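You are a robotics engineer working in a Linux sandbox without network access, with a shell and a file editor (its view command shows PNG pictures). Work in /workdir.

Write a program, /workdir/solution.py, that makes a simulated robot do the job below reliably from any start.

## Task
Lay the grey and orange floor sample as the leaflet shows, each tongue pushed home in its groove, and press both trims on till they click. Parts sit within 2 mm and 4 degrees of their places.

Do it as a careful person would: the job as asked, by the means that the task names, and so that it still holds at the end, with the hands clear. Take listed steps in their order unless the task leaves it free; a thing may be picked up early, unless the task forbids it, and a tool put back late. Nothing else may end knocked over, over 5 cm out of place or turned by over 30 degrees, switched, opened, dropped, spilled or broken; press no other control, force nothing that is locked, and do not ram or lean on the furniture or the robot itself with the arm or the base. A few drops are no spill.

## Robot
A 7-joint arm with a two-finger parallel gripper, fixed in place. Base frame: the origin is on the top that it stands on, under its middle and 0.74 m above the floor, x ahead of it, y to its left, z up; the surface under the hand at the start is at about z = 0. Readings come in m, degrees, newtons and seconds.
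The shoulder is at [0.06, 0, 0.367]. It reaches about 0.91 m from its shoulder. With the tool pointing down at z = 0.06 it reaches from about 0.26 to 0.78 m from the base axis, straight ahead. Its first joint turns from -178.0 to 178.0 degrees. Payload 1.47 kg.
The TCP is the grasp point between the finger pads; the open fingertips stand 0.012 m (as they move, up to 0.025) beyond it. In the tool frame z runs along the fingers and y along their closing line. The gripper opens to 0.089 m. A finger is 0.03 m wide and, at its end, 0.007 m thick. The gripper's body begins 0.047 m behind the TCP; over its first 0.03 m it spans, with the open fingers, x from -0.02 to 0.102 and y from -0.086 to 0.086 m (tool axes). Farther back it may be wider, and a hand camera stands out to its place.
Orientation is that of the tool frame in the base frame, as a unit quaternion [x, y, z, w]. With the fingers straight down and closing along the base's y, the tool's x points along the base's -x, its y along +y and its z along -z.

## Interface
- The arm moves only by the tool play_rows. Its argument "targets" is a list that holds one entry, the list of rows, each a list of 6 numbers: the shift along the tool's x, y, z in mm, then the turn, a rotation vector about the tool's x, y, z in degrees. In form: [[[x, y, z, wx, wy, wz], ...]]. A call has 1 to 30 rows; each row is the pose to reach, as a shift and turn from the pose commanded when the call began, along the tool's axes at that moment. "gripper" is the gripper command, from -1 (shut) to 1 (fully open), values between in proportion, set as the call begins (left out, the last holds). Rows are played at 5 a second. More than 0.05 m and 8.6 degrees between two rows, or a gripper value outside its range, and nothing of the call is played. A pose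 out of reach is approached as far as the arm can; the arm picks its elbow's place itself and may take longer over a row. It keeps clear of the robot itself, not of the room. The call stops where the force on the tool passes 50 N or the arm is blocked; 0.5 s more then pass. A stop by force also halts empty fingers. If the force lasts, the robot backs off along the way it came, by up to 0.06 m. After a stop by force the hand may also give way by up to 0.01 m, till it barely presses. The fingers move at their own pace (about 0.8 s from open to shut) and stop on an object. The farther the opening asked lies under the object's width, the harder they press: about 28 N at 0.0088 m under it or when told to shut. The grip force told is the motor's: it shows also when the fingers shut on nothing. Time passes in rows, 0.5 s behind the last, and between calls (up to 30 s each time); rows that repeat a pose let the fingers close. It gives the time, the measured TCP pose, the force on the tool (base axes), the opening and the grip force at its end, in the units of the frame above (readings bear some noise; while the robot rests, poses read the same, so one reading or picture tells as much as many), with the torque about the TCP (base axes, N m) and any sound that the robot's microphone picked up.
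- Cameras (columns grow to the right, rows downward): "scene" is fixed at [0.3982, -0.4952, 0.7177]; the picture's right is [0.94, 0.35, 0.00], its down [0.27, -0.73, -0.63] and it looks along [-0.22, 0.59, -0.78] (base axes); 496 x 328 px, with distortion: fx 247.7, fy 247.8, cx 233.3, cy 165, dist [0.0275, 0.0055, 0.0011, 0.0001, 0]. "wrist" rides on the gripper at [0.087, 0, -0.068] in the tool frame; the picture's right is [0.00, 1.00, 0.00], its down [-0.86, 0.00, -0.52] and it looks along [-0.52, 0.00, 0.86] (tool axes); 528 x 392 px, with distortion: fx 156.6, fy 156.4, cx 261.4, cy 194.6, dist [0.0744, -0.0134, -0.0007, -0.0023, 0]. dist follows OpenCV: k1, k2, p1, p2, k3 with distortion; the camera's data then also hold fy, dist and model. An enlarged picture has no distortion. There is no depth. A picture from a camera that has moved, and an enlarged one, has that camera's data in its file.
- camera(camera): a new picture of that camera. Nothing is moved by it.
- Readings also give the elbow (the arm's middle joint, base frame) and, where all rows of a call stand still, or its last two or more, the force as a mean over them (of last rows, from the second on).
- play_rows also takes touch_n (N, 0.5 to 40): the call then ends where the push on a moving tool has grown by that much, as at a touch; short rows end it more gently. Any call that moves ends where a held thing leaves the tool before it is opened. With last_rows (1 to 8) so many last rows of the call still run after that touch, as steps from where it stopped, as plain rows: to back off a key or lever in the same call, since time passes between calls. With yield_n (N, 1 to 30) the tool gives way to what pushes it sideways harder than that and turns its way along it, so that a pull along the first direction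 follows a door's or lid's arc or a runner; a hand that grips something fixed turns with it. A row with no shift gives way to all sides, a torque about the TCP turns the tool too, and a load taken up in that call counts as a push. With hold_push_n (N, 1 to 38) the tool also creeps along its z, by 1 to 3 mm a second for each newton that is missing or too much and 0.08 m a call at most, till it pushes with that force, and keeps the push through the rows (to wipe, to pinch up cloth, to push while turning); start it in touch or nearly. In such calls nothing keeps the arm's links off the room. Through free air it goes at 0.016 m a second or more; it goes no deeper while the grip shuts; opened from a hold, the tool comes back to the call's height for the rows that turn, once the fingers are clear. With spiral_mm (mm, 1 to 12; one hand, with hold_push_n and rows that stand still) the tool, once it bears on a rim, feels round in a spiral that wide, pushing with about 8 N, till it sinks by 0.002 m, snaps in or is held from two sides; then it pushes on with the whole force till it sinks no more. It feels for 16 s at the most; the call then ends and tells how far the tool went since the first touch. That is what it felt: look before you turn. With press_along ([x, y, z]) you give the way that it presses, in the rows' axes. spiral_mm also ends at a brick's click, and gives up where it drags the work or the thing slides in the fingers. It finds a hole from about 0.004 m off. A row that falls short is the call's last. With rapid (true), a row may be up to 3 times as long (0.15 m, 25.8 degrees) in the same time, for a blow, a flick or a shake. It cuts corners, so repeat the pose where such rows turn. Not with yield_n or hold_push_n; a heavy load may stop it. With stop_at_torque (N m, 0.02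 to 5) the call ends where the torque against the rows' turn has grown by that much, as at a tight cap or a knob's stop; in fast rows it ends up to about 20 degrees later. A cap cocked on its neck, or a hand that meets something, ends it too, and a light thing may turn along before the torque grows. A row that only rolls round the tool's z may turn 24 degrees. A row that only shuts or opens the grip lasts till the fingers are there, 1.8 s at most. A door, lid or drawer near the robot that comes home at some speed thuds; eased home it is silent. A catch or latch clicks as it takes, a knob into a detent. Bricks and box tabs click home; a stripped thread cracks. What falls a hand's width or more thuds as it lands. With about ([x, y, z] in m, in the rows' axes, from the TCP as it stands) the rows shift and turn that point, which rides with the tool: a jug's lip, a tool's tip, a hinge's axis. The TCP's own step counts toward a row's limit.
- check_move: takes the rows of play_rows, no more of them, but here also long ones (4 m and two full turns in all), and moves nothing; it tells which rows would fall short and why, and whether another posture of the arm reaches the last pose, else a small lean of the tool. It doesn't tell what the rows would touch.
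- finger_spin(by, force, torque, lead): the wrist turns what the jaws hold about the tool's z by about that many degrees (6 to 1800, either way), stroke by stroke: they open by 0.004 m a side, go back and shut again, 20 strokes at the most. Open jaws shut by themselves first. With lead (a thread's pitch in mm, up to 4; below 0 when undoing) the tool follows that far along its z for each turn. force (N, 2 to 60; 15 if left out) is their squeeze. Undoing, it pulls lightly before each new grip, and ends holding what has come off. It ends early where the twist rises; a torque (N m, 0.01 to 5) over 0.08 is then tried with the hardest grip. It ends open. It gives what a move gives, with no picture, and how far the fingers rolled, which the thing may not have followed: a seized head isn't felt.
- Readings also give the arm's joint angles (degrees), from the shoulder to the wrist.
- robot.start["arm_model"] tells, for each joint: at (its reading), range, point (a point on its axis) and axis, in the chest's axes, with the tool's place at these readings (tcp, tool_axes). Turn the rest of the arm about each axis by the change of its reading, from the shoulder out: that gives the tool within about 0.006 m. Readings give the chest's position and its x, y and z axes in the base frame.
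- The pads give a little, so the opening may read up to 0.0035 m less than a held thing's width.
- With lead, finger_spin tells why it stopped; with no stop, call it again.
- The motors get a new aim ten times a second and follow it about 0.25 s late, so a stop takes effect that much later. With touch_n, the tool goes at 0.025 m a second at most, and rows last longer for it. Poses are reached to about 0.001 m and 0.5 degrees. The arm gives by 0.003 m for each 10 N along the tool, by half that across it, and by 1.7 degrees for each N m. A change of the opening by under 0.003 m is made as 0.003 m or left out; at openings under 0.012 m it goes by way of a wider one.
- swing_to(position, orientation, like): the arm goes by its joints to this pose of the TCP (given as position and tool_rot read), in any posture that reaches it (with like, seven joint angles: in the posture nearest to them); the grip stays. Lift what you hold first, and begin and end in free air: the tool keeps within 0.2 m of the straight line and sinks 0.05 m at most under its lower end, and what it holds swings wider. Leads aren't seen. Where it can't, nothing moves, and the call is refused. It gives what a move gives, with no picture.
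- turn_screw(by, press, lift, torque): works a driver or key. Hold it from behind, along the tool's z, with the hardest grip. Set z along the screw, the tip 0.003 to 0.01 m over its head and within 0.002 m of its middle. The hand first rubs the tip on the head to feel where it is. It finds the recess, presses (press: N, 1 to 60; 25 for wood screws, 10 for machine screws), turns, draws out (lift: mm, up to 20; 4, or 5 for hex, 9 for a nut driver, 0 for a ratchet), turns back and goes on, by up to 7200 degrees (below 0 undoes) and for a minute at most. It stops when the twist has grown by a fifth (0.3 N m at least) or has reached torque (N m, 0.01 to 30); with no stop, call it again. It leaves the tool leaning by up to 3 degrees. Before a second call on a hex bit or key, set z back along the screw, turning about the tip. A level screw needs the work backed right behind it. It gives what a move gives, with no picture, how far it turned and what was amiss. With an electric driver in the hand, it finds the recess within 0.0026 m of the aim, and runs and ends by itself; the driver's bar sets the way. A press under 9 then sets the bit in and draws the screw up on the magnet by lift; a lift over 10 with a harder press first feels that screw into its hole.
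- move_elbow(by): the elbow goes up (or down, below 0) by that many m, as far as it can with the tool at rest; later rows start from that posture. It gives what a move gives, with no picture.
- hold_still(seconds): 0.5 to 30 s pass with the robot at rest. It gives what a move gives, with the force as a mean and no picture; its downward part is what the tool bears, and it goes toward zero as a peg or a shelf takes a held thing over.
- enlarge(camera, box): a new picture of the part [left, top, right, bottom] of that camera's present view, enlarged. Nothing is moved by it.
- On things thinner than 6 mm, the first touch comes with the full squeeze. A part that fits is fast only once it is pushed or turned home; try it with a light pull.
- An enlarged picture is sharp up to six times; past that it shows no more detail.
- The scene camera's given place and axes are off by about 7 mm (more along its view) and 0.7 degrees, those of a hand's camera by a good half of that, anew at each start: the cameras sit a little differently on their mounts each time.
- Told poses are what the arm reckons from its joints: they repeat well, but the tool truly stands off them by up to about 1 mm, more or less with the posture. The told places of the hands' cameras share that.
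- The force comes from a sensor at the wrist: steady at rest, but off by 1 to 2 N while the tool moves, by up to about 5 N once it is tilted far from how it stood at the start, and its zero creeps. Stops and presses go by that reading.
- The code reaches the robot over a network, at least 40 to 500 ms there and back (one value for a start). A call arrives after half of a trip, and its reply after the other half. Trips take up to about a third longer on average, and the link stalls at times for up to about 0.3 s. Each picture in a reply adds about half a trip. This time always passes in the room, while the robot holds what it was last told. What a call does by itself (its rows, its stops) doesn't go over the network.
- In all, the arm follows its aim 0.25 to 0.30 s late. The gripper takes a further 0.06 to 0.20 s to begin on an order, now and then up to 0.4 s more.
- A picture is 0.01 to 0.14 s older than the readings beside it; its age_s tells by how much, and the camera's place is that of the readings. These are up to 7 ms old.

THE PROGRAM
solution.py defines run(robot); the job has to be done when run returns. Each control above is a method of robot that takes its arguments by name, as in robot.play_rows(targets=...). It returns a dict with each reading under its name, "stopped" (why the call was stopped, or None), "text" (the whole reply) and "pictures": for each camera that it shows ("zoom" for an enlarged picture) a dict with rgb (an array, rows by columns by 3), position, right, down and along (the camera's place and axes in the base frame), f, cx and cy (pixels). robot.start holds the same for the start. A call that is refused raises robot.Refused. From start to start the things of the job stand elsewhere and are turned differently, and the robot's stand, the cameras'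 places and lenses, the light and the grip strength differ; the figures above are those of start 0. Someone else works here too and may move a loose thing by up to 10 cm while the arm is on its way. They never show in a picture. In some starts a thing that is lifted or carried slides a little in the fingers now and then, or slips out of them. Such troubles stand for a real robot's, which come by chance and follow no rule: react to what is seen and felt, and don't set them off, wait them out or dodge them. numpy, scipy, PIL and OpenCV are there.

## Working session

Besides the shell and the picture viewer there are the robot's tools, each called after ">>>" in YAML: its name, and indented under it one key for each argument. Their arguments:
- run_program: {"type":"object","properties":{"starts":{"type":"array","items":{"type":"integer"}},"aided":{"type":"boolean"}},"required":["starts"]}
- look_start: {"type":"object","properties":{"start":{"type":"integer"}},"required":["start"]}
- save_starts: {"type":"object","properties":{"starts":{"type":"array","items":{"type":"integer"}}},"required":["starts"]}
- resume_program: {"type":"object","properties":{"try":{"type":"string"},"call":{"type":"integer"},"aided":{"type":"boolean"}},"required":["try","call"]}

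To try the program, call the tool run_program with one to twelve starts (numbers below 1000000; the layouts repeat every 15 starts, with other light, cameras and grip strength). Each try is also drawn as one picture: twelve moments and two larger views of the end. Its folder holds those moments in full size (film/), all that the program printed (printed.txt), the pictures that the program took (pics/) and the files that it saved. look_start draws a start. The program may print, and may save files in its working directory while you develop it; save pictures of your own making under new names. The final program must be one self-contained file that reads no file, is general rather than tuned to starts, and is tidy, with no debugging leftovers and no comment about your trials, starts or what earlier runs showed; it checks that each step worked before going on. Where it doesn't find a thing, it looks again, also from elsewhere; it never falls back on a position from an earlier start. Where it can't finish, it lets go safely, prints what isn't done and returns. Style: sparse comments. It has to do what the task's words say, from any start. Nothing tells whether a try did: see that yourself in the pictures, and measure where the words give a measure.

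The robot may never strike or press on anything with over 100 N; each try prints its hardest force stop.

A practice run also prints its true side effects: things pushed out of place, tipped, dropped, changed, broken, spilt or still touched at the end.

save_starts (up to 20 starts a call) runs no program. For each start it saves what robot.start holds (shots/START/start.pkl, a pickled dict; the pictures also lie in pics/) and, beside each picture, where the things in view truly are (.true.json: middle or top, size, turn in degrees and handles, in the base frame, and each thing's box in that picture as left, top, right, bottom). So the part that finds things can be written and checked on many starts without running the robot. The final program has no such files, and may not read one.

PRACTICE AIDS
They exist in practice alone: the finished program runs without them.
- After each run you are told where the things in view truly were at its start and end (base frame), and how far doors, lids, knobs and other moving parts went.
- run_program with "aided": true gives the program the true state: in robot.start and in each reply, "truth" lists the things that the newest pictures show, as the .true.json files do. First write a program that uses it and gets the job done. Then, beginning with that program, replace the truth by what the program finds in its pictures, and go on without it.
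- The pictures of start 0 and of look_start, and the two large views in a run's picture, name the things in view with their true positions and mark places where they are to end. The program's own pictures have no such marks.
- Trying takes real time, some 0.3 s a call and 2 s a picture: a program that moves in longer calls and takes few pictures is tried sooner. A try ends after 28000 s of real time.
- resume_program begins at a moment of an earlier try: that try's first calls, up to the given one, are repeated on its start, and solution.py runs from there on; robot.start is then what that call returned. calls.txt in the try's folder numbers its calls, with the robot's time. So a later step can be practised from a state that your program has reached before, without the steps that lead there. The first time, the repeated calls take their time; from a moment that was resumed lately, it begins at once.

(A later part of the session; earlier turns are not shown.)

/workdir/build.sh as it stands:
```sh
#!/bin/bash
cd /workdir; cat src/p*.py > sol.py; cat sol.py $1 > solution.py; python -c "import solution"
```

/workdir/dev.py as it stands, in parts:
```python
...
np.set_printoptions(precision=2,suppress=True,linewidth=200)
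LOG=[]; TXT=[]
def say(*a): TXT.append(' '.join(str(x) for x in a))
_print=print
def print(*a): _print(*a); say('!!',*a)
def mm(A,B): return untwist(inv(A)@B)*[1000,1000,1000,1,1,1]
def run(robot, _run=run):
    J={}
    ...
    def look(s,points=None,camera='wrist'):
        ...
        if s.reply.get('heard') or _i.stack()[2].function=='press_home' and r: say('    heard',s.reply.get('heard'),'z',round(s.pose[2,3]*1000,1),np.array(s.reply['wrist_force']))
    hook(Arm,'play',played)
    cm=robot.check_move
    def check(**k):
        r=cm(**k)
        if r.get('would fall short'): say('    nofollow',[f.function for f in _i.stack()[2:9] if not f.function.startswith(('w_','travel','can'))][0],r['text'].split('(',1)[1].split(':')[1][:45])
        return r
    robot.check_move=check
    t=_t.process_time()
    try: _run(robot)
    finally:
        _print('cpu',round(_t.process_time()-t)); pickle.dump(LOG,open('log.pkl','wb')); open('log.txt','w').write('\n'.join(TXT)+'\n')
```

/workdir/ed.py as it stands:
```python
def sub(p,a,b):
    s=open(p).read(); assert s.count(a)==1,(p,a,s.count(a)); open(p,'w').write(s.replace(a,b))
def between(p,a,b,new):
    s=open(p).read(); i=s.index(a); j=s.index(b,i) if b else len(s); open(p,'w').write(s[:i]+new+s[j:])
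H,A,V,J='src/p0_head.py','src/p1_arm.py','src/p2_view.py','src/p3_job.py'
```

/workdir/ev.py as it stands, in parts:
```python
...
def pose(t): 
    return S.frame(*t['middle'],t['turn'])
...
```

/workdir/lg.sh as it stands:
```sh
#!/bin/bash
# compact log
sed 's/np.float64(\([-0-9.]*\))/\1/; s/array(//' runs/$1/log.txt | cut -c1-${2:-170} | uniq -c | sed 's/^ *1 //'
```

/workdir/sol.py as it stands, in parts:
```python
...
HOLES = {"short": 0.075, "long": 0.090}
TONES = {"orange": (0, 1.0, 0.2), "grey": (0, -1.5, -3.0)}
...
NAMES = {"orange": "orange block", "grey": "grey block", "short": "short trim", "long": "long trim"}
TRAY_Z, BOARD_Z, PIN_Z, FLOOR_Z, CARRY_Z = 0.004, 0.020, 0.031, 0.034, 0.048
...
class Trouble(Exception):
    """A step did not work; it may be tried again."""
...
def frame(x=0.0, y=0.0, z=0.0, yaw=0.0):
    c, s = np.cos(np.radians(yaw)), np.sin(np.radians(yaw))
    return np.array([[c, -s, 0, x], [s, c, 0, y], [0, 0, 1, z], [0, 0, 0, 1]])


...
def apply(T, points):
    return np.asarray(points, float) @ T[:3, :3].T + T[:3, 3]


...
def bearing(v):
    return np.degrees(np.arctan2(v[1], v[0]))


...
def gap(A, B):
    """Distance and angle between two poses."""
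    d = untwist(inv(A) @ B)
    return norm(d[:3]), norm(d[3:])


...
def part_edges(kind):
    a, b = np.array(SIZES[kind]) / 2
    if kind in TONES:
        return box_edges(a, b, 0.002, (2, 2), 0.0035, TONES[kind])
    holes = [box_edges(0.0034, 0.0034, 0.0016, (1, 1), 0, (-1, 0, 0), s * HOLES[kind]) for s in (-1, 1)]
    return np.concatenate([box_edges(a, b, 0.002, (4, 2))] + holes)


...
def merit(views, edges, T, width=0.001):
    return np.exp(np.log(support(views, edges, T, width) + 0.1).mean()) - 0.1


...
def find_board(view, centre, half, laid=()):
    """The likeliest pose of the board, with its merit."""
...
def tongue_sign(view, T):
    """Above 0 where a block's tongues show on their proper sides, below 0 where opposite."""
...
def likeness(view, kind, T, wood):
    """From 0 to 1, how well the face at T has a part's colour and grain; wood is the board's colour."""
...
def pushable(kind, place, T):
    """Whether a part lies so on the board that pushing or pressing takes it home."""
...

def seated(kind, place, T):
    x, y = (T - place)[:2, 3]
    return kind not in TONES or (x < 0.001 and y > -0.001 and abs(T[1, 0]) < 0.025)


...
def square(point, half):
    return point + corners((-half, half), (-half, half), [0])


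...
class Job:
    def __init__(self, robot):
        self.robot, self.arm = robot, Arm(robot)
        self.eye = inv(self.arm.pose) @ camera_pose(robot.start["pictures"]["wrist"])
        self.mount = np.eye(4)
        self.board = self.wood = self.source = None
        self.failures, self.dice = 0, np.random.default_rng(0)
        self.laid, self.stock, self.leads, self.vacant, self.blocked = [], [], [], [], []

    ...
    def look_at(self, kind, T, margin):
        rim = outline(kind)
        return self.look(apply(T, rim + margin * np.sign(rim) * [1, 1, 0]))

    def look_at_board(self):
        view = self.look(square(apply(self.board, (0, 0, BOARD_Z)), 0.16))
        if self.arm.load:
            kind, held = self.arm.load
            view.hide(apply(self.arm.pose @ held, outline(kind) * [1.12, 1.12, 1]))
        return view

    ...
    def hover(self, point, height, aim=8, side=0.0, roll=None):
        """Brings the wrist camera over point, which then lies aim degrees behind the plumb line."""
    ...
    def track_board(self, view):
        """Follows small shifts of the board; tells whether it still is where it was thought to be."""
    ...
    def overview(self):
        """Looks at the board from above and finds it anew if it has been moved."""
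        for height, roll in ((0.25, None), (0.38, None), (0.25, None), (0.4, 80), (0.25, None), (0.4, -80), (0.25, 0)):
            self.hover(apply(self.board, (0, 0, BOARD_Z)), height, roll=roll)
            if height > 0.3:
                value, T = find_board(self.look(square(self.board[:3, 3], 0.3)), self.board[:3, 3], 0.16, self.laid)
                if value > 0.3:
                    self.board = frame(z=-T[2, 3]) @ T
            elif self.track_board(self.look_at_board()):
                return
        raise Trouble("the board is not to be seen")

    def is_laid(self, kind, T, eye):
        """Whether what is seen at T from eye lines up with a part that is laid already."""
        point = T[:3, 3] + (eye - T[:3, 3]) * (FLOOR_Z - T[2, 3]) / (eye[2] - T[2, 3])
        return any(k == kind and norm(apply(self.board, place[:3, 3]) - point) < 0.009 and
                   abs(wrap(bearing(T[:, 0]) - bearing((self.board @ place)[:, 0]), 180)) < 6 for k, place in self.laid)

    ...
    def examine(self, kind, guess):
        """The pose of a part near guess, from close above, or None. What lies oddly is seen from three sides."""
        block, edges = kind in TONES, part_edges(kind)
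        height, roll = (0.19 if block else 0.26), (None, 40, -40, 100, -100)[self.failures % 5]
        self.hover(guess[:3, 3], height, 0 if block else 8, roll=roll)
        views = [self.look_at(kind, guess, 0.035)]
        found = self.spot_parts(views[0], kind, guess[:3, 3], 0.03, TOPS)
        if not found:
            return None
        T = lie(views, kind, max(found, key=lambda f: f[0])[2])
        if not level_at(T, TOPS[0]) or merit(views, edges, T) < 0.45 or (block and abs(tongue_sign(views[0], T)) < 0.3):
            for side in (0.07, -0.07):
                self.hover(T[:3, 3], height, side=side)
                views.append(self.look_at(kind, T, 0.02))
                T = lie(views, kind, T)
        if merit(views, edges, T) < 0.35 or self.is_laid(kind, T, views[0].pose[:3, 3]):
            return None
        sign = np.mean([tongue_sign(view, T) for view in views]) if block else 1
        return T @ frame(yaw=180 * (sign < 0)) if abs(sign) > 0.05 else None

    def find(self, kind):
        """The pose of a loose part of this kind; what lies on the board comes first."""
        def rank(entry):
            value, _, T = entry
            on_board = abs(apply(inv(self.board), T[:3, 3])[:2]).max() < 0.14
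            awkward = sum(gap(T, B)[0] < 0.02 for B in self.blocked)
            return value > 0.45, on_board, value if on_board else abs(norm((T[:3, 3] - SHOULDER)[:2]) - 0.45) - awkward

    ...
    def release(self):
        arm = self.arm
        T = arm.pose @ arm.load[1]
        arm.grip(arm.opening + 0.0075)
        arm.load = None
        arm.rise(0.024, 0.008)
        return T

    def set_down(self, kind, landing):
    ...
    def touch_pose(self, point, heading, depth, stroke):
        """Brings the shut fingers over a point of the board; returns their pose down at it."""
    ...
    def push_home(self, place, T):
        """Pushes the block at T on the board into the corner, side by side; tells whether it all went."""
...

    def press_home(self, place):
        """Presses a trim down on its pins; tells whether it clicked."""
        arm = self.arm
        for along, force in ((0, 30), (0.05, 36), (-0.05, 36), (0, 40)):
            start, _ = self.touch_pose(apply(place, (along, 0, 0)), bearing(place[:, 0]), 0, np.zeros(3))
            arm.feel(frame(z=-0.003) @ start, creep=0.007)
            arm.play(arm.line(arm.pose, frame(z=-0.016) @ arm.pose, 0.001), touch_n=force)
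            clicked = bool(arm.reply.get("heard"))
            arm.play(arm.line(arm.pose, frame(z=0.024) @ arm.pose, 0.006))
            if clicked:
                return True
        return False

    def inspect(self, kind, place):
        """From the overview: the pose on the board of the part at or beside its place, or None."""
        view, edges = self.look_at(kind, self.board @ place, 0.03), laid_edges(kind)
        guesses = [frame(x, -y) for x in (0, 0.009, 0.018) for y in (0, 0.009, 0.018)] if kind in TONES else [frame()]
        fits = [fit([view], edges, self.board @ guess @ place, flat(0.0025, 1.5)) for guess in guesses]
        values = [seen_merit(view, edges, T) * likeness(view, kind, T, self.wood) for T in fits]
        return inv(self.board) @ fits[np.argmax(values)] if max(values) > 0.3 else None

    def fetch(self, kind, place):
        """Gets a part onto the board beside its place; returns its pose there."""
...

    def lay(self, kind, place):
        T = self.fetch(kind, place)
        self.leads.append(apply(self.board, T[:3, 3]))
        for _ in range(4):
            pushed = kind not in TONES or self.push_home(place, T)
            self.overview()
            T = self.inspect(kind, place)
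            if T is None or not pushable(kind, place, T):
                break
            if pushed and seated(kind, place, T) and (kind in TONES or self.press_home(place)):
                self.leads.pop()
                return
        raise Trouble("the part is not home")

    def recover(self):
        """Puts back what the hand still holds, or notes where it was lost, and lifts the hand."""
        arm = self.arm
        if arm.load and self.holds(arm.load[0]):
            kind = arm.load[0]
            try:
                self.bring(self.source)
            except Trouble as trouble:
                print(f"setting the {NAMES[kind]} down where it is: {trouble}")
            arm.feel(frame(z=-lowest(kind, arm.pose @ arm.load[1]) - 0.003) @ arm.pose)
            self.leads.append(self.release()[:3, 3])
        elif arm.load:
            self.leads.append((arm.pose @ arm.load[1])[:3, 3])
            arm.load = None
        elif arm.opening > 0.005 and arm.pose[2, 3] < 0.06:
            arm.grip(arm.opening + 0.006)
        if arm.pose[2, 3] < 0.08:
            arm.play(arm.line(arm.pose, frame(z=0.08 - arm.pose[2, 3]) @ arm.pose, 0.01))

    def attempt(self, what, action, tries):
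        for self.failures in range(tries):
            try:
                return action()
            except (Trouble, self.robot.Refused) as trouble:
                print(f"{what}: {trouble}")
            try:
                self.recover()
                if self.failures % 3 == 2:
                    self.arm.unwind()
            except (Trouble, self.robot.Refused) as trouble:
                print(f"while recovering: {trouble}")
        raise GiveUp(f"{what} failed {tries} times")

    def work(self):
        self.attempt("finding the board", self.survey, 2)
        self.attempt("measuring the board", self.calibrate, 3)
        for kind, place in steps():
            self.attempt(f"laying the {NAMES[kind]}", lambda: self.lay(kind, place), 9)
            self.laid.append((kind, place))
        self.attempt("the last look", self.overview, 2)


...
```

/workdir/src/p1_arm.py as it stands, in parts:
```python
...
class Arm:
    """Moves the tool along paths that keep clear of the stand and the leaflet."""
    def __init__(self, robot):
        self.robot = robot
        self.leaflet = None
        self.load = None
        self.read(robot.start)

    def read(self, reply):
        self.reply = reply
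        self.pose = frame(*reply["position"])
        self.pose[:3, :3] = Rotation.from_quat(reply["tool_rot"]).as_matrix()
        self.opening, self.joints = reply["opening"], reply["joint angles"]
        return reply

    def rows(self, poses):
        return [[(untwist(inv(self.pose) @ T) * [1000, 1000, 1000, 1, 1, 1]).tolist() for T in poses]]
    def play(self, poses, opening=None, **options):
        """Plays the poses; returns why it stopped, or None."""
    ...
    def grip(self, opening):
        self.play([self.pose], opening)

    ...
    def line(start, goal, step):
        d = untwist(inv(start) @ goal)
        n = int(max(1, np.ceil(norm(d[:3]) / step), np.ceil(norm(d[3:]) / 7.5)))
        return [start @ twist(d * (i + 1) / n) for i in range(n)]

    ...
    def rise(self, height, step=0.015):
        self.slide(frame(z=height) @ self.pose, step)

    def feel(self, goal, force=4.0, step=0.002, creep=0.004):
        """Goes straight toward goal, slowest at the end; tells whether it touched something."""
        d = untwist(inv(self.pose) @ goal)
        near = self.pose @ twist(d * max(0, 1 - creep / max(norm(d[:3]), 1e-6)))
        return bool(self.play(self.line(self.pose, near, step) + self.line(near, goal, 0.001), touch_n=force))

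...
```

```bash
cd /workdir; python - <<'E'
from ed import *
sub(V,'''def seated(kind, place, T):
    x, y = (T - place)[:2, 3]
    return kind not in TONES or (x < 0.001 and y > -0.001 and abs(T[1, 0]) < 0.025)
''','''def seated(place, T, tolerance):
    x, y = (T - place)[:2, 3]
    return x < tolerance and y > -tolerance and abs(T[1, 0]) < 0.025
''')
sub(A,'''        return reply

    def rows''','''        self.clicked |= any(word in str(reply.get("heard")) for word in ("snap", "click"))
        return reply

    def rows''')
sub(A,'''        self.load = None
''','''        self.load = None
        self.clicked = False
''')
between(J,"    def press_home","    def inspect",'''    def press_home(self, kind, place):
        """Presses a trim down in the middle and by each pin; tells whether it has clicked."""
        arm = self.arm
        for along in (0, HOLES[kind] - 0.02, 0.02 - HOLES[kind]):
            start, _ = self.touch_pose(apply(place, (along, 0, 0)), bearing(place[:, 0]), 0, np.zeros(3))
            arm.feel(frame(z=-0.003) @ start, creep=0.007)
            arm.play(arm.line(arm.pose, frame(z=-0.016) @ arm.pose, 0.001), touch_n=30 if arm.clicked or not along else 38)
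            arm.play(arm.line(arm.pose, frame(z=0.024) @ arm.pose, 0.006))
        return arm.clicked

''')
between(J,"    def lay(self","    def recover",'''    def lay(self, kind, place):
        block, T = kind in TONES, self.fetch(kind, place)
        self.leads.append(apply(self.board, T[:3, 3]))
        for tolerance in (0.0012, 0.0016, 0.002, 0.002):
            pushed = block and self.push_home(place, T)
            self.overview()
            T = self.inspect(kind, place)
            if T is None or not pushable(kind, place, T):
                break
            if pushed and seated(place, T, tolerance) if block else self.press_home(kind, place):
                self.leads.pop()
                return
        raise Trouble("the part is not home")

    def confirm(self):
        """Checks in a last picture that every part lies in its place."""
        self.overview()
        for kind, place in self.laid:
            view, T = self.look_at(kind, self.board @ place, 0.012), self.board @ place
            if likeness(view, kind, T, self.wood) < 0.3 or (kind not in TONES and merit([view], part_edges(kind), T, 0.0015) < 0.3):
                raise Trouble(f"a {NAMES[kind]} is not seen in its place")

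''')
sub(J,'''            self.laid.append((kind, place))
        self.attempt("the last look", self.overview, 2)''','''            self.laid.append((kind, place))
            self.arm.clicked, self.last_held = False, None
        self.attempt("the last check", self.confirm, 3)''')
sub(J,"self.board = self.wood = self.source = None","self.board = self.wood = self.source = self.last_held = None")
sub(J,'''        for height, roll in ((0.25, None), (0.38, None), (0.25, None), (0.4, 80), (0.25, None), (0.4, -80), (0.25, 0)):
            self.hover(apply(self.board, (0, 0, BOARD_Z)), height, roll=roll)
            if height > 0.3:
                value, T = find_board(self.look(square(self.board[:3, 3], 0.3)), self.board[:3, 3], 0.16, self.laid)
                if value > 0.3:
                    self.board = frame(z=-T[2, 3]) @ T
            elif self.track_board(self.look_at_board()):
                return
''','''        for roll in (None, 0, 80, -80):
            if roll is not None:
                self.hover(apply(self.board, (0, 0, BOARD_Z)), 0.4, 12, roll=roll)
                value, T = find_board(self.look(square(self.board[:3, 3], 0.3)), self.board[:3, 3], 0.16, self.laid)
                if value > 0.3:
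                    self.board = frame(z=-T[2, 3]) @ T
            self.hover(apply(self.board, (0, 0, BOARD_Z)), 0.27, 14)
            if self.track_board(self.look_at_board()):
                return
''')
sub(J,'''        sign = np.mean([tongue_sign(view, T) for view in views]) if block else 1
''','''        sign = np.mean([tongue_sign(view, T) for view in views]) if block else 1
        if block and self.last_held is not None and gap(T, self.last_held)[0] < 0.06 and self.on_board(T):
            sign += 0.6 * T[:3, 0] @ self.last_held[:3, 0]
''')
sub(J,'''            on_board = abs(apply(inv(self.board), T[:3, 3])[:2]).max() < 0.14
''','''            on_board = self.on_board(T)
''')
sub(J,'''    def is_laid(self''','''    def on_board(self, T):
        return abs(apply(inv(self.board), T[:3, 3])[:2]).max() < 0.14

    def is_laid(self''')
sub(J,'''        T = arm.pose @ arm.load[1]
        arm.grip(arm.opening + 0.0075)
        arm.load = None
        arm.rise(0.024, 0.008)
        return T
''','''        self.last_held = arm.pose @ arm.load[1]
        arm.grip(arm.opening + 0.0075)
        arm.load = None
        arm.rise(0.024, 0.008)
        return self.last_held
''')
sub(J,'''            self.leads.append((arm.pose @ arm.load[1])[:3, 3])
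            arm.load = None
''','''            self.last_held, arm.load = arm.pose @ arm.load[1], None
            self.leads.append(self.last_held[:3, 3])
''')
sub(J,'''                return action()
            except (Trouble, self.robot.Refused) as trouble:''','''                return action()
            except (Trouble, ValueError, self.robot.Refused) as trouble:''')
sub('dev.py',"    t=_t.process_time()\n",'''    if DROP:
        op=Arm.play; rg=np.random.default_rng(int(abs(robot.start['pictures']['wrist']['f'])*1e3)+DSEED); left=[DROPS]
        def w_(s,poses,opening=None,**k):
            if s.load and len(poses)>5 and not k and left[0] and 'bring' in [f.function for f in _i.stack()[1:7]] and rg.random()<DROP:
                left[0]-=1; i=int(rg.integers(1,len(poses)-1))
                r=op(s,poses[:i])
                if r: return r
                s.read(robot.play_rows(targets=s.rows(poses[i:i+2]),gripper=float((s.opening+.012)/.0889*2-1)))
                s.read(robot.hold_still(seconds=.5)); op(s,[frame(z=.02)@s.pose]); op(s,[s.pose],0)
                say('   DROP',s.load[0],np.round((inv(J['j'].board)@s.pose@s.load[1])[:3,3]*1000)); return 'injected drop'
            return op(s,poses,opening,**k)
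        Arm.play=w_
    t=_t.process_time()
''')
sub('dev.py',"LOG=[]; TXT=[]","LOG=[]; TXT=[]; DROP=0.4; DROPS=6; DSEED=0")
sub('dev.py',"def print(*a): _print(*a); say('!!',*a)","def print(*a):\n    if not str(a[0]).startswith(('laying','while')): _print(*a)\n    say('!!',*a)")
E
./build.sh dev.py
```

```text
(no output)
```

>>> run_program:
  starts: [2,8,11,12,13,14]
  aided: true

```text
start 2: the program ran to its end; ended at 1569 s after 920 calls; force stops 0; side effects: none; picture: runs/021_start2/film.png
truly, at the start (base frame, m): sample board middle [0.508, 0.01, 0.017], turned -133.0 degrees; orange floor block middle [0.276, -0.061, 0.011], turned -135.0 degrees; orange floor block middle [0.242, -0.188, 0.011], turned 94.0 degrees; grey floor block middle [0.686, 0.349, 0.011], turned -135.0 degrees; grey floor block middle [0.615, 0.278, 0.011], turned -135.0 degrees; orange floor block middle [0.339, -0.13, 0.011], turned 135.0 degrees; orange floor block middle [0.294, -0.264, 0.011], turned -28.0 degrees; grey floor block middle [0.774, 0.307, 0.011], turned -67.0 degrees; grey floor block middle [0.681, 0.212, 0.011], turned -135.0 degrees; orange floor block middle [0.405, -0.195, 0.011], turned 135.0 degrees; long edge trim middle [0.764, 0.198, 0.011], turned -135.0 degrees; short edge trim middle [0.8, 0.162, 0.011], turned -45.0 degrees
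truly, at the end (base frame, m): sample board middle [0.508, 0.01, 0.017], turned -133.0 degrees; orange floor block middle [0.609, 0.014, 0.027], turned -133.0 degrees; orange floor block middle [0.572, -0.026, 0.027], turned -133.0 degrees; grey floor block middle [0.569, 0.051, 0.027], turned -133.0 degrees; grey floor block middle [0.493, 0.048, 0.027], turned -133.0 degrees; orange floor block middle [0.532, 0.011, 0.027], turned -133.0 degrees; orange floor block middle [0.495, -0.029, 0.027], turned -133.0 degrees; grey floor block middle [0.535, -0.065, 0.027], turned -133.0 degrees; grey floor block middle [0.53, 0.088, 0.027], turned -133.0 degrees; orange floor block middle [0.456, 0.009, 0.027], turned -133.0 degrees; long edge trim middle [0.461, 0.075, 0.027], turned -133.0 degrees; short edge trim middle [0.474, -0.065, 0.027], turned -133.0 degrees; floor sample leaflet middle [0.688, -0.156, 0.133], turned -135.0 degrees; block tray middle [0.304, -0.163, 0.006], turned -135.0 degrees; trim tray middle [0.714, 0.248, 0.006], turned -135.0 degrees
The floor sample is laid and both trims have clicked on.
cpu 103

start 8: the program ran to its end; ended at 1656 s after 1132 calls; force stops 1, the hardest at 157 N; side effects: none; picture: runs/021_start8/film.png
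truly, at the start (base frame, m): sample board middle [0.339, -0.245, 0.017], turned 168.0 degrees; orange floor block middle [0.102, -0.189, 0.011], turned 180.0 degrees; orange floor block middle [0.002, -0.185, 0.011], turned -90.0 degrees; grey floor block middle [0.689, -0.18, 0.011], turned 178.0 degrees; grey floor block middle [0.589, -0.177, 0.011], turned 178.0 degrees; orange floor block middle [0.098, -0.282, 0.011], turned 90.0 degrees; orange floor block middle [0.01, -0.349, 0.011], turned 167.0 degrees; grey floor block middle [0.662, -0.261, 0.011], turned -169.0 degrees; grey floor block middle [0.586, -0.27, 0.011], turned 178.0 degrees; orange floor block middle [0.098, -0.375, 0.011], turned 90.0 degrees; long edge trim middle [0.632, -0.34, 0.011], turned 178.0 degrees; short edge trim middle [0.63, -0.392, 0.011], turned -92.0 degrees; floor sample leaflet middle [0.34, -0.55, 0.133], turned 180.0 degrees; block tray middle [0.05, -0.28, 0.006], turned 180.0 degrees; trim tray middle [0.634, -0.27, 0.006], turned 178.0 degrees
truly, at the end (base frame, m): sample board middle [0.339, -0.245, 0.017], turned 168.0 degrees; orange floor block middle [0.352, -0.265, 0.027], turned 168.0 degrees; grey floor block middle [0.566, -0.257, 0.019], turned 168.0 degrees; grey floor block middle [0.578, -0.197, 0.019], turned 165.0 degrees; orange floor block middle [0.341, -0.318, 0.027], turned 168.0 degrees; orange floor block middle [0.3, -0.254, 0.027], turned 168.0 degrees; grey floor block middle [0.288, -0.307, 0.027], turned 168.0 degrees; orange floor block middle [0.098, -0.376, 0.011], turned 90.0 degrees; long edge trim middle [0.464, -0.325, 0.04], turned 167.0 degrees; short edge trim middle [0.455, -0.376, 0.04], turned -102.0 degrees;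 trim tray middle [0.472, -0.256, 0.037], turned 168.0 degrees
Stopped: laying the grey block failed 9 times. Not done: grey block, grey block, orange block, short trim, long trim.
cpu 186

start 11: the program ran to its end; ended at 2742 s after 1787 calls; force stops 0; side effects: none; picture: runs/021_start11/film.png
truly, at the start (base frame, m): sample board middle [0.383, -0.349, 0.017], turned -173.0 degrees; orange floor block middle [0.152, -0.239, 0.011], turned 180.0 degrees; orange floor block middle [0.061, -0.426, 0.011], turned -132.0 degrees; grey floor block middle [0.732, -0.239, 0.011], turned 180.0 degrees; grey floor block middle [0.632, -0.239, 0.011], turned 180.0 degrees; orange floor block middle [0.148, -0.332, 0.011], turned 90.0 degrees; orange floor block middle [0.052, -0.332, 0.011], turned 180.0 degrees; grey floor block middle [0.732, -0.328, 0.011], turned -90.0 degrees; grey floor block middle [0.632, -0.332, 0.011], turned 180.0 degrees; orange floor block middle [0.148, -0.425, 0.011], turned 90.0 degrees; long edge trim middle [0.68, -0.4, 0.011], turned 180.0 degrees; short edge trim middle [0.68, -0.452, 0.011], turned -90.0 degrees; trim tray middle [0.68, -0.33, 0.006], turned 180.0 degrees
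truly, at the end (base frame, m): sample board middle [0.383, -0.349, 0.017], turned -173.0 degrees; orange floor block middle [0.462, -0.411, 0.027], turned -173.0 degrees; orange floor block middle [0.348, -0.37, 0.027], turned -173.0 degrees; grey floor block middle [0.396, -0.31, 0.027], turned -173.0 degrees; grey floor block middle [0.449, -0.303, 0.027], turned -173.0 degrees; orange floor block middle [0.402, -0.364, 0.027], turned -173.0 degrees; orange floor block middle [0.408, -0.417, 0.027], turned -173.0 degrees; grey floor block middle [0.354, -0.424, 0.027], turned -173.0 degrees; grey floor block middle [0.456, -0.357, 0.027], turned -173.0 degrees; orange floor block middle [0.342, -0.316, 0.027], turned -173.0 degrees; long edge trim middle [0.389, -0.269, 0.027], turned -173.0 degrees; short edge trim middle [0.308, -0.385, 0.027], turned -173.0 degrees; floor sample leaflet middle [0.356, -0.6, 0.133], turned 179.0 degrees; block tray middle [0.1, -0.33, 0.006], turned 180.0 degrees; trim tray middle [0.68, -0.33, 0.006], turned 180.0 degrees
The floor sample is laid and both trims have clicked on.
cpu 488

start 12: the program ran to its end; ended at 2513 s after 1448 calls; force stops 0; side effects: none; picture: runs/021_start12/film.png
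truly, at the start (base frame, m): sample board middle [0.324, 0.279, 0.017], turned -94.0 degrees; orange floor block middle [0.239, 0.052, 0.011], turned -90.0 degrees; orange floor block middle [0.282, -0.065, 0.011], turned 5.0 degrees; grey floor block middle [0.239, 0.632, 0.011], turned -90.0 degrees; grey floor block middle [0.239, 0.532, 0.011], turned -90.0 degrees; orange floor block middle [0.332, 0.048, 0.011], turned 180.0 degrees; orange floor block middle [0.371, -0.042, 0.011], turned -25.0 degrees; grey floor block middle [0.328, 0.632, 0.011], turned 0.0 degrees; grey floor block middle [0.332, 0.532, 0.011], turned -90.0 degrees; orange floor block middle [0.425, 0.048, 0.011], turned 180.0 degrees; long edge trim middle [0.4, 0.58, 0.011], turned -90.0 degrees; short edge trim middle [0.452, 0.58, 0.011], turned 0.0 degrees; trim tray middle [0.33, 0.58, 0.006], turned -90.0 degrees; floor sample leaflet middle [0.6, 0.29, 0.133], turned -90.0 degrees
truly, at the end (base frame, m): sample board middle [0.325, 0.279, 0.017], turned -94.0 degrees; orange floor block middle [0.4, 0.346, 0.027], turned -94.0 degrees; orange floor block middle [0.396, 0.292, 0.027], turned -94.0 degrees; grey floor block middle [0.346, 0.349, 0.027], turned -94.0 degrees; grey floor block middle [0.287, 0.424, 0.024], turned 86.0 degrees; orange floor block middle [0.343, 0.295, 0.027], turned -94.0 degrees; orange floor block middle [0.339, 0.241, 0.027], turned -94.0 degrees; grey floor block middle [0.393, 0.238, 0.027], turned -94.0 degrees; grey floor block middle [0.292, 0.353, 0.027], turned -94.0 degrees; orange floor block middle [0.425, 0.048, 0.011], turned 180.0 degrees; long edge trim middle [0.4, 0.58, 0.011], turned -90.0 degrees; short edge trim middle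 [0.452, 0.58, 0.011], turned 0.0 degrees
Stopped: laying the grey block failed 9 times. Not done: grey block, orange block, short trim, long trim.
cpu 575

start 13: the program ran to its end; ended at 1265 s after 1053 calls; force stops 0; side effects: none; picture: runs/021_start13/film.png
truly, at the start (base frame, m): sample board middle [0.379, -0.295, 0.017], turned 178.0 degrees; orange floor block middle [0.152, -0.189, 0.011], turned 180.0 degrees; orange floor block middle [0.052, -0.185, 0.011], turned -90.0 degrees; grey floor block middle [0.732, -0.189, 0.011], turned 180.0 degrees; grey floor block middle [0.632, -0.189, 0.011], turned 180.0 degrees; orange floor block middle [0.148, -0.282, 0.011], turned 90.0 degrees; orange floor block middle [0.055, -0.37, 0.011], turned -109.0 degrees; grey floor block middle [0.732, -0.278, 0.011], turned -90.0 degrees; grey floor block middle [0.632, -0.282, 0.011], turned 180.0 degrees; orange floor block middle [0.148, -0.375, 0.011], turned 90.0 degrees; long edge trim middle [0.68, -0.35, 0.011], turned 180.0 degrees; short edge trim middle [0.68, -0.402, 0.011], turned -90.0 degrees
truly, at the end (base frame, m): sample board middle [0.379, -0.295, 0.017], turned 178.0 degrees; orange floor block middle [0.393, -0.366, 0.027], turned 178.0 degrees; orange floor block middle [0.447, -0.368, 0.027], turned 178.0 degrees; grey floor block middle [0.397, -0.258, 0.027], turned 178.0 degrees; grey floor block middle [0.451, -0.26, 0.027], turned 178.0 degrees; orange floor block middle [0.395, -0.312, 0.027], turned 178.0 degrees; orange floor block middle [0.341, -0.31, 0.027], turned 178.0 degrees; grey floor block middle [0.339, -0.364, 0.027], turned 178.0 degrees; grey floor block middle [0.449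, -0.314, 0.027], turned 178.0 degrees; orange floor block middle [0.343, -0.256, 0.027], turned 178.0 degrees; long edge trim middle [0.397, -0.216, 0.027], turned 178.0 degrees; short edge trim middle [0.299, -0.318, 0.027], turned 178.0 degrees; floor sample leaflet middle [0.39, -0.55, 0.133], turned 180.0 degrees; block tray middle [0.1, -0.28, 0.006], turned 180.0 degrees; trim tray middle [0.68, -0.28, 0.006], turned 180.0 degrees
The floor sample is laid and both trims have clicked on.
cpu 144

start 14: the program ran to its end; ended at 2489 s after 1593 calls; force stops 0; side effects: none; picture: runs/021_start14/film.png
truly, at the start (base frame, m): sample board middle [0.327, -0.251, 0.017], turned 88.0 degrees; orange floor block middle [0.102, -0.239, 0.011], turned 180.0 degrees; orange floor block middle [0.002, -0.235, 0.011], turned -90.0 degrees; grey floor block middle [0.687, -0.226, 0.011], turned 179.0 degrees; grey floor block middle [0.587, -0.225, 0.011], turned 179.0 degrees; orange floor block middle [0.098, -0.332, 0.011], turned 90.0 degrees; orange floor block middle [0.01, -0.445, 0.011], turned 60.0 degrees; grey floor block middle [0.7, -0.304, 0.011], turned 12.0 degrees; grey floor block middle [0.585, -0.318, 0.011], turned 179.0 degrees; orange floor block middle [0.098, -0.425, 0.011], turned 90.0 degrees; long edge trim middle [0.633, -0.387, 0.011], turned 179.0 degrees; short edge trim middle [0.632, -0.439, 0.011], turned -91.0 degrees; trim tray middle [0.634, -0.317, 0.006], turned 179.0 degrees
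truly, at the end (base frame, m): sample board middle [0.327, -0.251, 0.017], turned 88.0 degrees; orange floor block middle [0.254, -0.32, 0.027], turned 88.0 degrees; orange floor block middle [0.256, -0.266, 0.027], turned 88.0 degrees; grey floor block middle [0.308, -0.321, 0.027], turned 88.0 degrees; grey floor block middle [0.364, -0.269, 0.027], turned 88.0 degrees; orange floor block middle [0.192, -0.298, 0.025], turned 88.0 degrees; orange floor block middle [0.312, -0.213, 0.027], turned 88.0 degrees; grey floor block middle [0.258, -0.211, 0.027], turned 88.0 degrees; grey floor block middle [0.362, -0.323, 0.027], turned 88.0 degrees; orange floor block middle [0.31, -0.267, 0.027], turned 88.0 degrees; long edge trim middle [0.633, -0.387, 0.011], turned 179.0 degrees; short edge trim middle [0.632, -0.439, 0.011], turned -91.0 degrees
Stopped: laying the orange block failed 9 times. Not done: orange block, short trim, long trim.
cpu 567
```

```bash
cd /workdir; ./lg.sh 021_start8 150 | grep -v "push\|  board.*True\|inspect" | sed -n '1,200p' | awk '/^6 /{f=1} f' | head -50; ./lg.sh 021_start8 150 | grep -A4 "DROP" | grep "DROP\|examine"
```

```text
6 examine #88 grey None
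  scan #89 ['o0.77', 'g0.60', 'g0.58', 'g0.44', 'l0.42', 'g0.36', 'o0.31', 'g0.56', 'l0.78', 's0.77', 's0.45']
6 examine #92 grey None
  scan #93 ['g0.63', 'g0.59', 'g0.53', 'g0.47', 'o0.77', 'l0.42', 'o0.31', 'l0.78', 's0.77', 's0.45']
6 examine #94 grey None
6 examine #95 grey None
  scan #96 ['o0.77', 'g0.66', 'g0.59', 'g0.43', 'l0.42', 'g0.53', 'o0.31', 'l0.78', 's0.77', 's0.45']
6 examine #97 grey ([ 587.77, -173.8 ,   18.  ]), 176, 0.0)
  pick #99 [-18.41   0.56   0.07 -74.99   0.4   -0.09  -0.  ] op 57.6 shift [ 0.03  0.42 -0.31 -0.1 ] [-30.  40.  12. 107. -13.  34.  84.] 
   DROP grey [-152.  -81.   82.]
!! laying the grey block: injected drop
  scan #100 ['g0.71', 'g0.70', 'g0.67', 'g0.54', 'g0.45', 'g0.37', 'o0.77', 'l0.42', 'o0.31', 'l0.78', 's0.77', 's0.45']
6 examine #101 grey None
  scan #102 ['o0.74', 'g0.69', 'g0.60', 'g0.44', 'g0.37', 'g0.67', 'g0.54', 'l0.42', 'o0.31', 'l0.78', 's0.77', 's0.45']
6 examine #103 grey None
6 examine #104 grey None
  scan #105 ['g0.73', 'g0.68', 'g0.46', 'g0.43', 'g0.40', 'o0.74', 'l0.42', 'o0.31', 'l0.78', 's0.77', 's0.45']
6 examine #106 grey None
  scan #107 ['o0.76', 'g0.65', 'g0.46', 'g0.45', 'g0.40', 'g0.73', 'g0.43', 'l0.42', 'o0.31', 'l0.78', 's0.77', 's0.45']
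6 examine #108 grey None
6 examine #109 grey None
6 examine #110 grey ([ 542.04, -232.04,   18.  ]), 176, 0.0)
  pick #112 [-25.82   0.54   0.07 -67.66   0.25   0.07   0.  ] op 60.0 shift [0.45 0.36 0.08 0.01] [-15.  37. -11. 112.  12.  32.  59.] 
   DROP grey [-146.  -51.   84.]
!! laying the grey block: injected drop
  scan #113 ['l0.80', 's0.79', 'g0.64', 'g0.54', 'g0.38', 'o0.76', 'g0.45', 'l0.42', 'o0.31', 's0.45']
6 examine #114 grey ([ 539.22, -230.41,   18.  ]), 176, 0.0)
  pick #116 [-25.91   0.53   0.07 -67.66   0.16  -0.01  -0.  ] op 59.7 shift [-0.15  0.66  0.16  0.08] [-11.  37. -15. 113.  17.  32.  56.] 
  held #117 [ 0.25  0.82 -1.4  -0.48  0.76  0.09] op 60.0
  board #118 False [0. 0. 0. 0.] 0.21
  board #119 False [0. 0. 0. 0.] 0.1
  board #121 False [0. 0. 0. 0.] 0.1
  board #123 False [0. 0. 0. 0.] 0.1
  board #125 False [0. 0. 0. 0.] 0.13
!! laying the grey block: the board is not to be seen
    feel recover 35.2 z 57.5 [ 0.9 -0.9  1.6] 
    unwind [-21.  -1.  -4. 107.  -0.  74.   0.]
  scan #126 ['g0.53', 'l0.45', 's0.44', 'g0.33', 'l0.80', 's0.79', 'g0.54', 'g0.38', 'o0.76', 'g0.45', 'l0.42', 'o0.31', 's0.45']
6 examine #129 grey ([ 550.91, -233.12,   30.01]), 175, 13.7)
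  pick #131 [-24.41   0.61   0.08  19.17   2.37 -13.45  -0.28] op 57.6 shift [ 0.39  0.1  -0.03 -0.05] [-25.  45.   1.  93.  -4.  56. -17.] 
!! laying the grey block: the arm fell short of its goal
    feel recover 12.6 z 38.6 [ 0.2 -2.   2.3] 
  scan #132 ['g0.53', 'l0.51', 'l0.44', 's0.42', 'g0.41', 'g0.39', 'l0.45', 'g0.33', 'l0.80', 's0.79', 'g0.54', 'g0.38', 'o0.76', 'g0.45', 'l0.42', 'o
6 examine #135 grey ([ 549.01, -233.32,   30.61]), 175, 13.6)
  pick #137 [-24.32   0.6    0.08  19.25   1.93 -13.54  -0.23] op 57.2 shift [-0.3   0.05 -0.2  -0.1 ] [-30.  45.   6.  93.  -9.  56. -14.] 
!! laying the grey block: the arm fell short of its goal
    feel recover 27.1 z 53.9 [ 0.8 -1.2  1.9] 
  scan #138 ['g0.55', 'g0.40', 'l0.51', 'l0.44', 's0.42', 'g0.41', 'g0.39', 'l0.45', 'g0.33', 'l0.80', 's0.79', 'g0.54', 'g0.38', 'o0.76', 'g0.45', 'l
6 examine #141 grey ([ 559.77, -250.39,   35.43]), 170, 22.8)
  pick #143 [-31.96   0.64   0.08  17.88  17.4  -14.47  -2.23] op 54.0 shift [0.34 0.09 0.12 0.09] [-40.  53.  12.  79.   2.  68. -20.] 
   DROP grey [-46.  51.  83.]
2 examine #39 grey ([ 400.94, -310.98,   48.  ]), 175, 0.0)
   DROP grey [-159.  -35.   82.]
3 examine #50 grey None
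   DROP orange [223. 148.  83.]
5 examine #77 orange ([  37.97, -344.95,   18.  ]), 174, 0.0)
   DROP orange [165. 117.  83.]
5 examine #81 orange ([ 122.08, -314.9 ,   18.  ]), -173, 0.0)
   DROP grey [-152.  -81.   82.]
6 examine #101 grey None
   DROP grey [-146.  -51.   84.]
6 examine #114 grey ([ 539.22, -230.41,   18.  ]), 176, 0.0)
```

View /workdir/runs/021_start8/film.png

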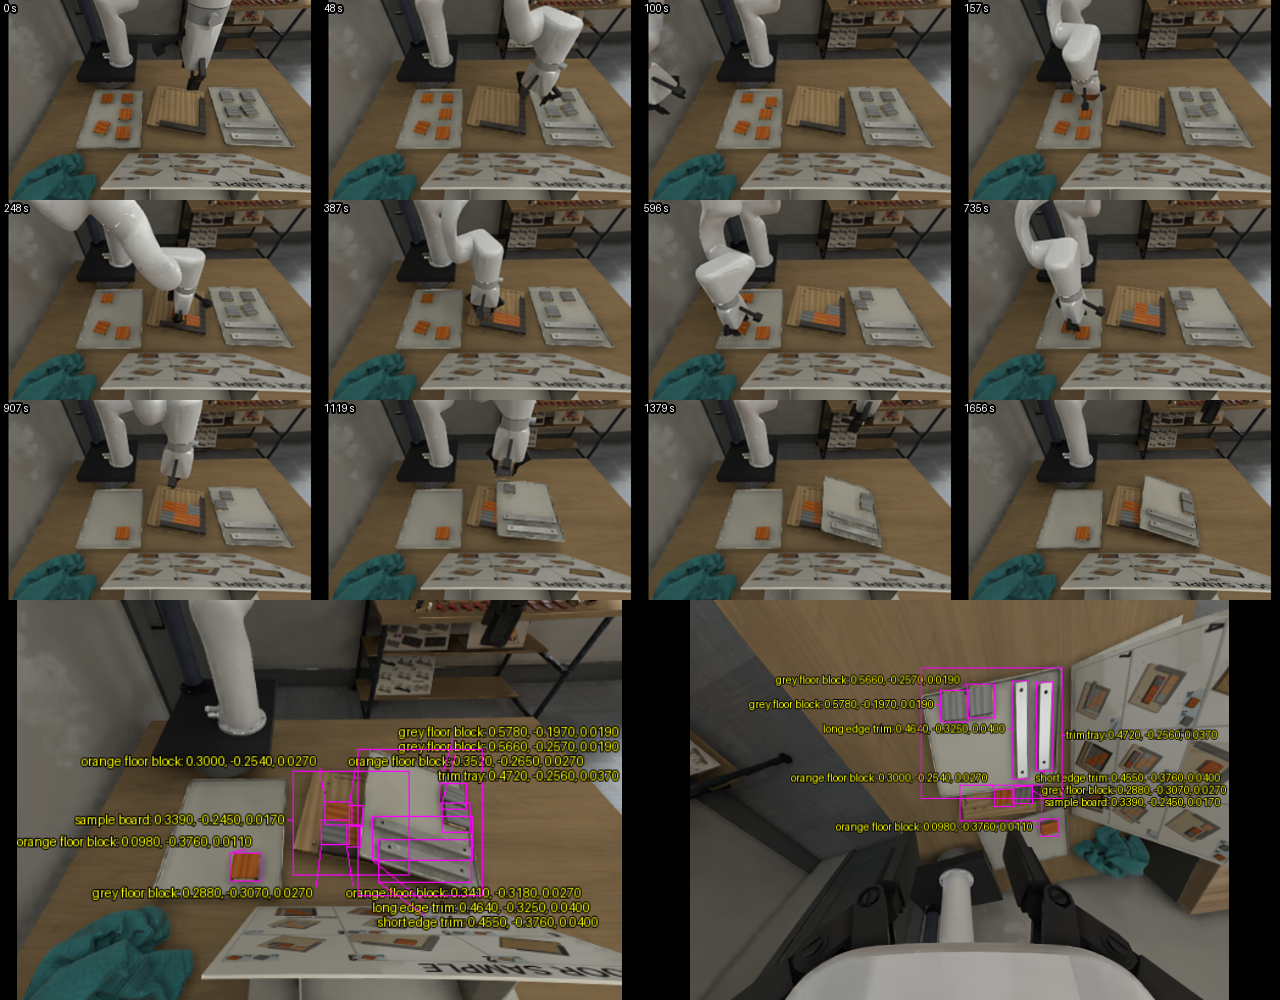

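```bash
cd /workdir; ./lg.sh 021_start8 190 | grep -n "force on\|N)" | head -5; ./lg.sh 021_start8 150 | tail -22 | grep -v scan; for s in 2 11 12 13 14; do echo == $s; ./lg.sh 021_start$s 110 | grep  "DROP\|examine\|!!" | grep -v injected | awk '/DROP/{f=1} f' | sed 's/examine //; s/laying the//; s/  */ /g' | awk '{printf "%s | ", $0} END{print ""}' | sed 's/| DROP/\n DROP/g' | cut -c1-700; done
```

```text
  board #161 False [0. 0. 0. 0.] 0.1
  board #163 False [0. 0. 0. 0.] 0.08
  board #165 False [0. 0. 0. 0.] 0.09
  board #167 False [0. 0. 0. 0.] 0.11
!! laying the grey block: the board is not to be seen
    feel recover 11.8 z 47.1 [ 0.8 -2.2  0.1] 
6 examine #171 grey ([ 558.26, -249.89,   35.2 ]), 169, 21.6)
  pick #173 [-30.81   0.68   0.09  14.77  16.4  -23.96  -3.51] op 57.6 shift [ 0.6   0.12  0.21 -0.36] [-41.  62.  17.  63.  -6.  84. -14.] 
  held #174 [-1.56  0.33 -2.51 -0.9   2.57 -1.91] op 57.6
  board #175 False [0. 0. 0. 0.] 0.01
  board #176 False [0. 0. 0. 0.] 0.11
  board #178 False [0. 0. 0. 0.] 0.11
  board #180 False [0. 0. 0. 0.] 0.09
  board #182 False [0. 0. 0. 0.] 0.12
!! laying the grey block: the board is not to be seen
    feel recover 21.6 z 59.9 [-0.3 -2.1 -0.4] 
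6 examine #186 grey ([ 568.2 , -256.43,   25.53]), 167, 14.1)
!! laying the grey block: the grip missed
    unwind [-10.  -1. -11. 107.  -0.  73.  -0.]
!! Stopped: laying the grey block failed 9 times. Not done: grey block, grey block, orange block, short trim, long trim.
== 2
 DROP grey [-63. 78. 83.] | 2 #34 grey ([636.91, 36.63, 48. ]), -106, 0.0) |  DROP grey [24. 55. 83.] | 2 #40 grey ([566.58, -20.17, 48. ]), -121, 0.0) | 3 #47 grey ([683.9 , 348.49, 18. ]), -135, 0.0) | 4 #54 orange ([ 339.78, -127.77, 18. ]), 135, 0.0) |  DROP orange [ 6. -1. 162.] | 4 #63 orange ([500.63, 1.09, 34. ]), -134, 0.0) | 5 #70 orange ([ 294.99, -266.95, 18. ]), -28, 0.0) |  DROP orange [256. 50. 82.] | 5 #74 orange ([ 347.2 , -233.03, 18. ]), -51, 0.0) | 6 #81 grey ([678.84, 212.01, 18. ]), -135, 0.0) |  DROP grey [-152. -23. 83.] | 6 #85 grey None | 6 #87 grey None | 6 #88 grey ([613.09, 277.59, 18. ]), -135, 0.0) |  DROP grey [-189. -79. 83.] | 6 #92 grey None | 6 #94 grey No
== 11
 DROP grey [-34. 81. 82.] | 2 #34 grey ([ 467. , -422.17, 48. ]), -146, 0.0) | 3 #41 grey ([ 729.85, -236.52, 18. ]), -180, 0.0) |  DROP grey [-157. -7. 82.] | 3 #47 grey None | 3 #49 grey None | 3 #50 grey None | 3 #52 grey None | 3 #53 grey ([ 630.23, -329.56, 18. ]), -180, 0.0) | 4 #60 orange ([ 149.68, -329.58, 18. ]), 90, 0.0) | 5 #67 orange ([ 58.67, -425.77, 18. ]), -132, 0.0) |  DROP orange [246. 46. 82.] | 5 #73 orange None | 5 #77 orange None | 5 #80 orange None | 5 #87 orange None | 5 #91 orange None | !! orange block: none is to be seen | 5 #95 orange None | 5 #99 orange None | 5 #104 orange None | 5 #106 orange None | 5 #109 orange None | 5 #113 orange None | 5 #116 orange None 
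== 12
 DROP grey [-121. 4. 82.] | 3 #43 grey None | 3 #45 grey None | 3 #48 grey None | 3 #50 grey None | 3 #51 grey None | 3 #52 grey ([236.8 , 528.58, 18. ]), -90, 0.0) |  DROP grey [-115. -17. 82.] | 3 #56 grey None | 3 #60 grey ([329.57, 477.73, 22.26]), -92, 13.3) | 4 #67 orange ([329.85, 49.62, 18. ]), -180, 0.0) | 5 #74 orange ([371.82, -44.34, 18. ]), -25, 0.0) |  DROP orange [240. 74. 83.] | 5 #78 orange ([383.28, -13.77, 18. ]), -24, 0.0) |  DROP orange [171. 65. 83.] | 5 #84 orange ([376.81, 87.9 , 25.39]), -63, 18.7) | 6 #91 grey None | 6 #92 grey None | 6 #94 grey None | 6 #96 grey None | 6 #97 grey None | 6 #98 grey ([329.87, 532.91, 18. ]), -92, 0.0) |  DROP grey [-169. -29. 82.] | 
== 13
 DROP grey [-35. 71. 82.] | 2 #34 grey ([ 457.55, -363.6 , 48. ]), -148, 0.0) | 3 #41 grey ([ 730.31, -187.62, 18. ]), -180, 0.0) |  DROP grey [-155. -23. 82.] | 3 #45 grey None | 3 #47 grey None | 3 #48 grey ([ 630.02, -280.61, 18. ]), -180, 0.0) | 4 #55 orange ([ 149.89, -280.51, 18. ]), 90, 0.0) | 5 #62 orange ([ 52.87, -371.14, 18. ]), -109, 0.0) |  DROP orange [240. 85. 83.] | 5 #66 orange ([ 82.5 , -379.79, 18. ]), -114, 0.0) |  DROP orange [171. 71. 83.] | 5 #70 orange None | 5 #73 orange ([ 187.77, -371.05, 28.96]), -131, 17.9) | 6 #80 grey None | 6 #82 grey None | 6 #84 grey None | 6 #86 grey None | 6 #87 grey None | 6 #88 grey ([ 630.14, -187.3 , 18. ]), -180, 0.0) |  DROP grey [-1
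== 14
 DROP grey [ -4. -40. 81.] | 2 #35 grey ([ 396.79, -271.73, 34. ]), 65, 0.0) |  DROP grey [33. 17. 81.] | 2 #41 grey ([ 336.41, -233.78, 34. ]), 75, 0.0) | 3 #48 grey ([ 684.22, -223.88, 18. ]), 179, 0.0) | 4 #57 orange ([ 99.45, -329.79, 18. ]), 90, 0.0) |  DROP orange [-79. 145. 83.] | 4 #61 orange ([ 145.6 , -329.09, 18. ]), 90, 0.0) |  DROP orange [-60. 83. 83.] | 4 #65 orange ([ 94.37, -422.58, 18. ]), 90, 0.0) | 5 #74 orange ([ 0.27, -444.21, 18. ]), 60, 0.0) |  DROP orange [-141. 139. 84.] | 5 #80 orange ([ 175.37, -323.55, 22.26]), 90, 17.2) |  DROP orange [-24. 84. 88.] | 5 #86 orange ([ 137.98, -408.25, 22.9 ]), 66, 8.5) | 6 #93 grey None | 6 #95 grey None | 6 #97 grey None | 6 #10
```

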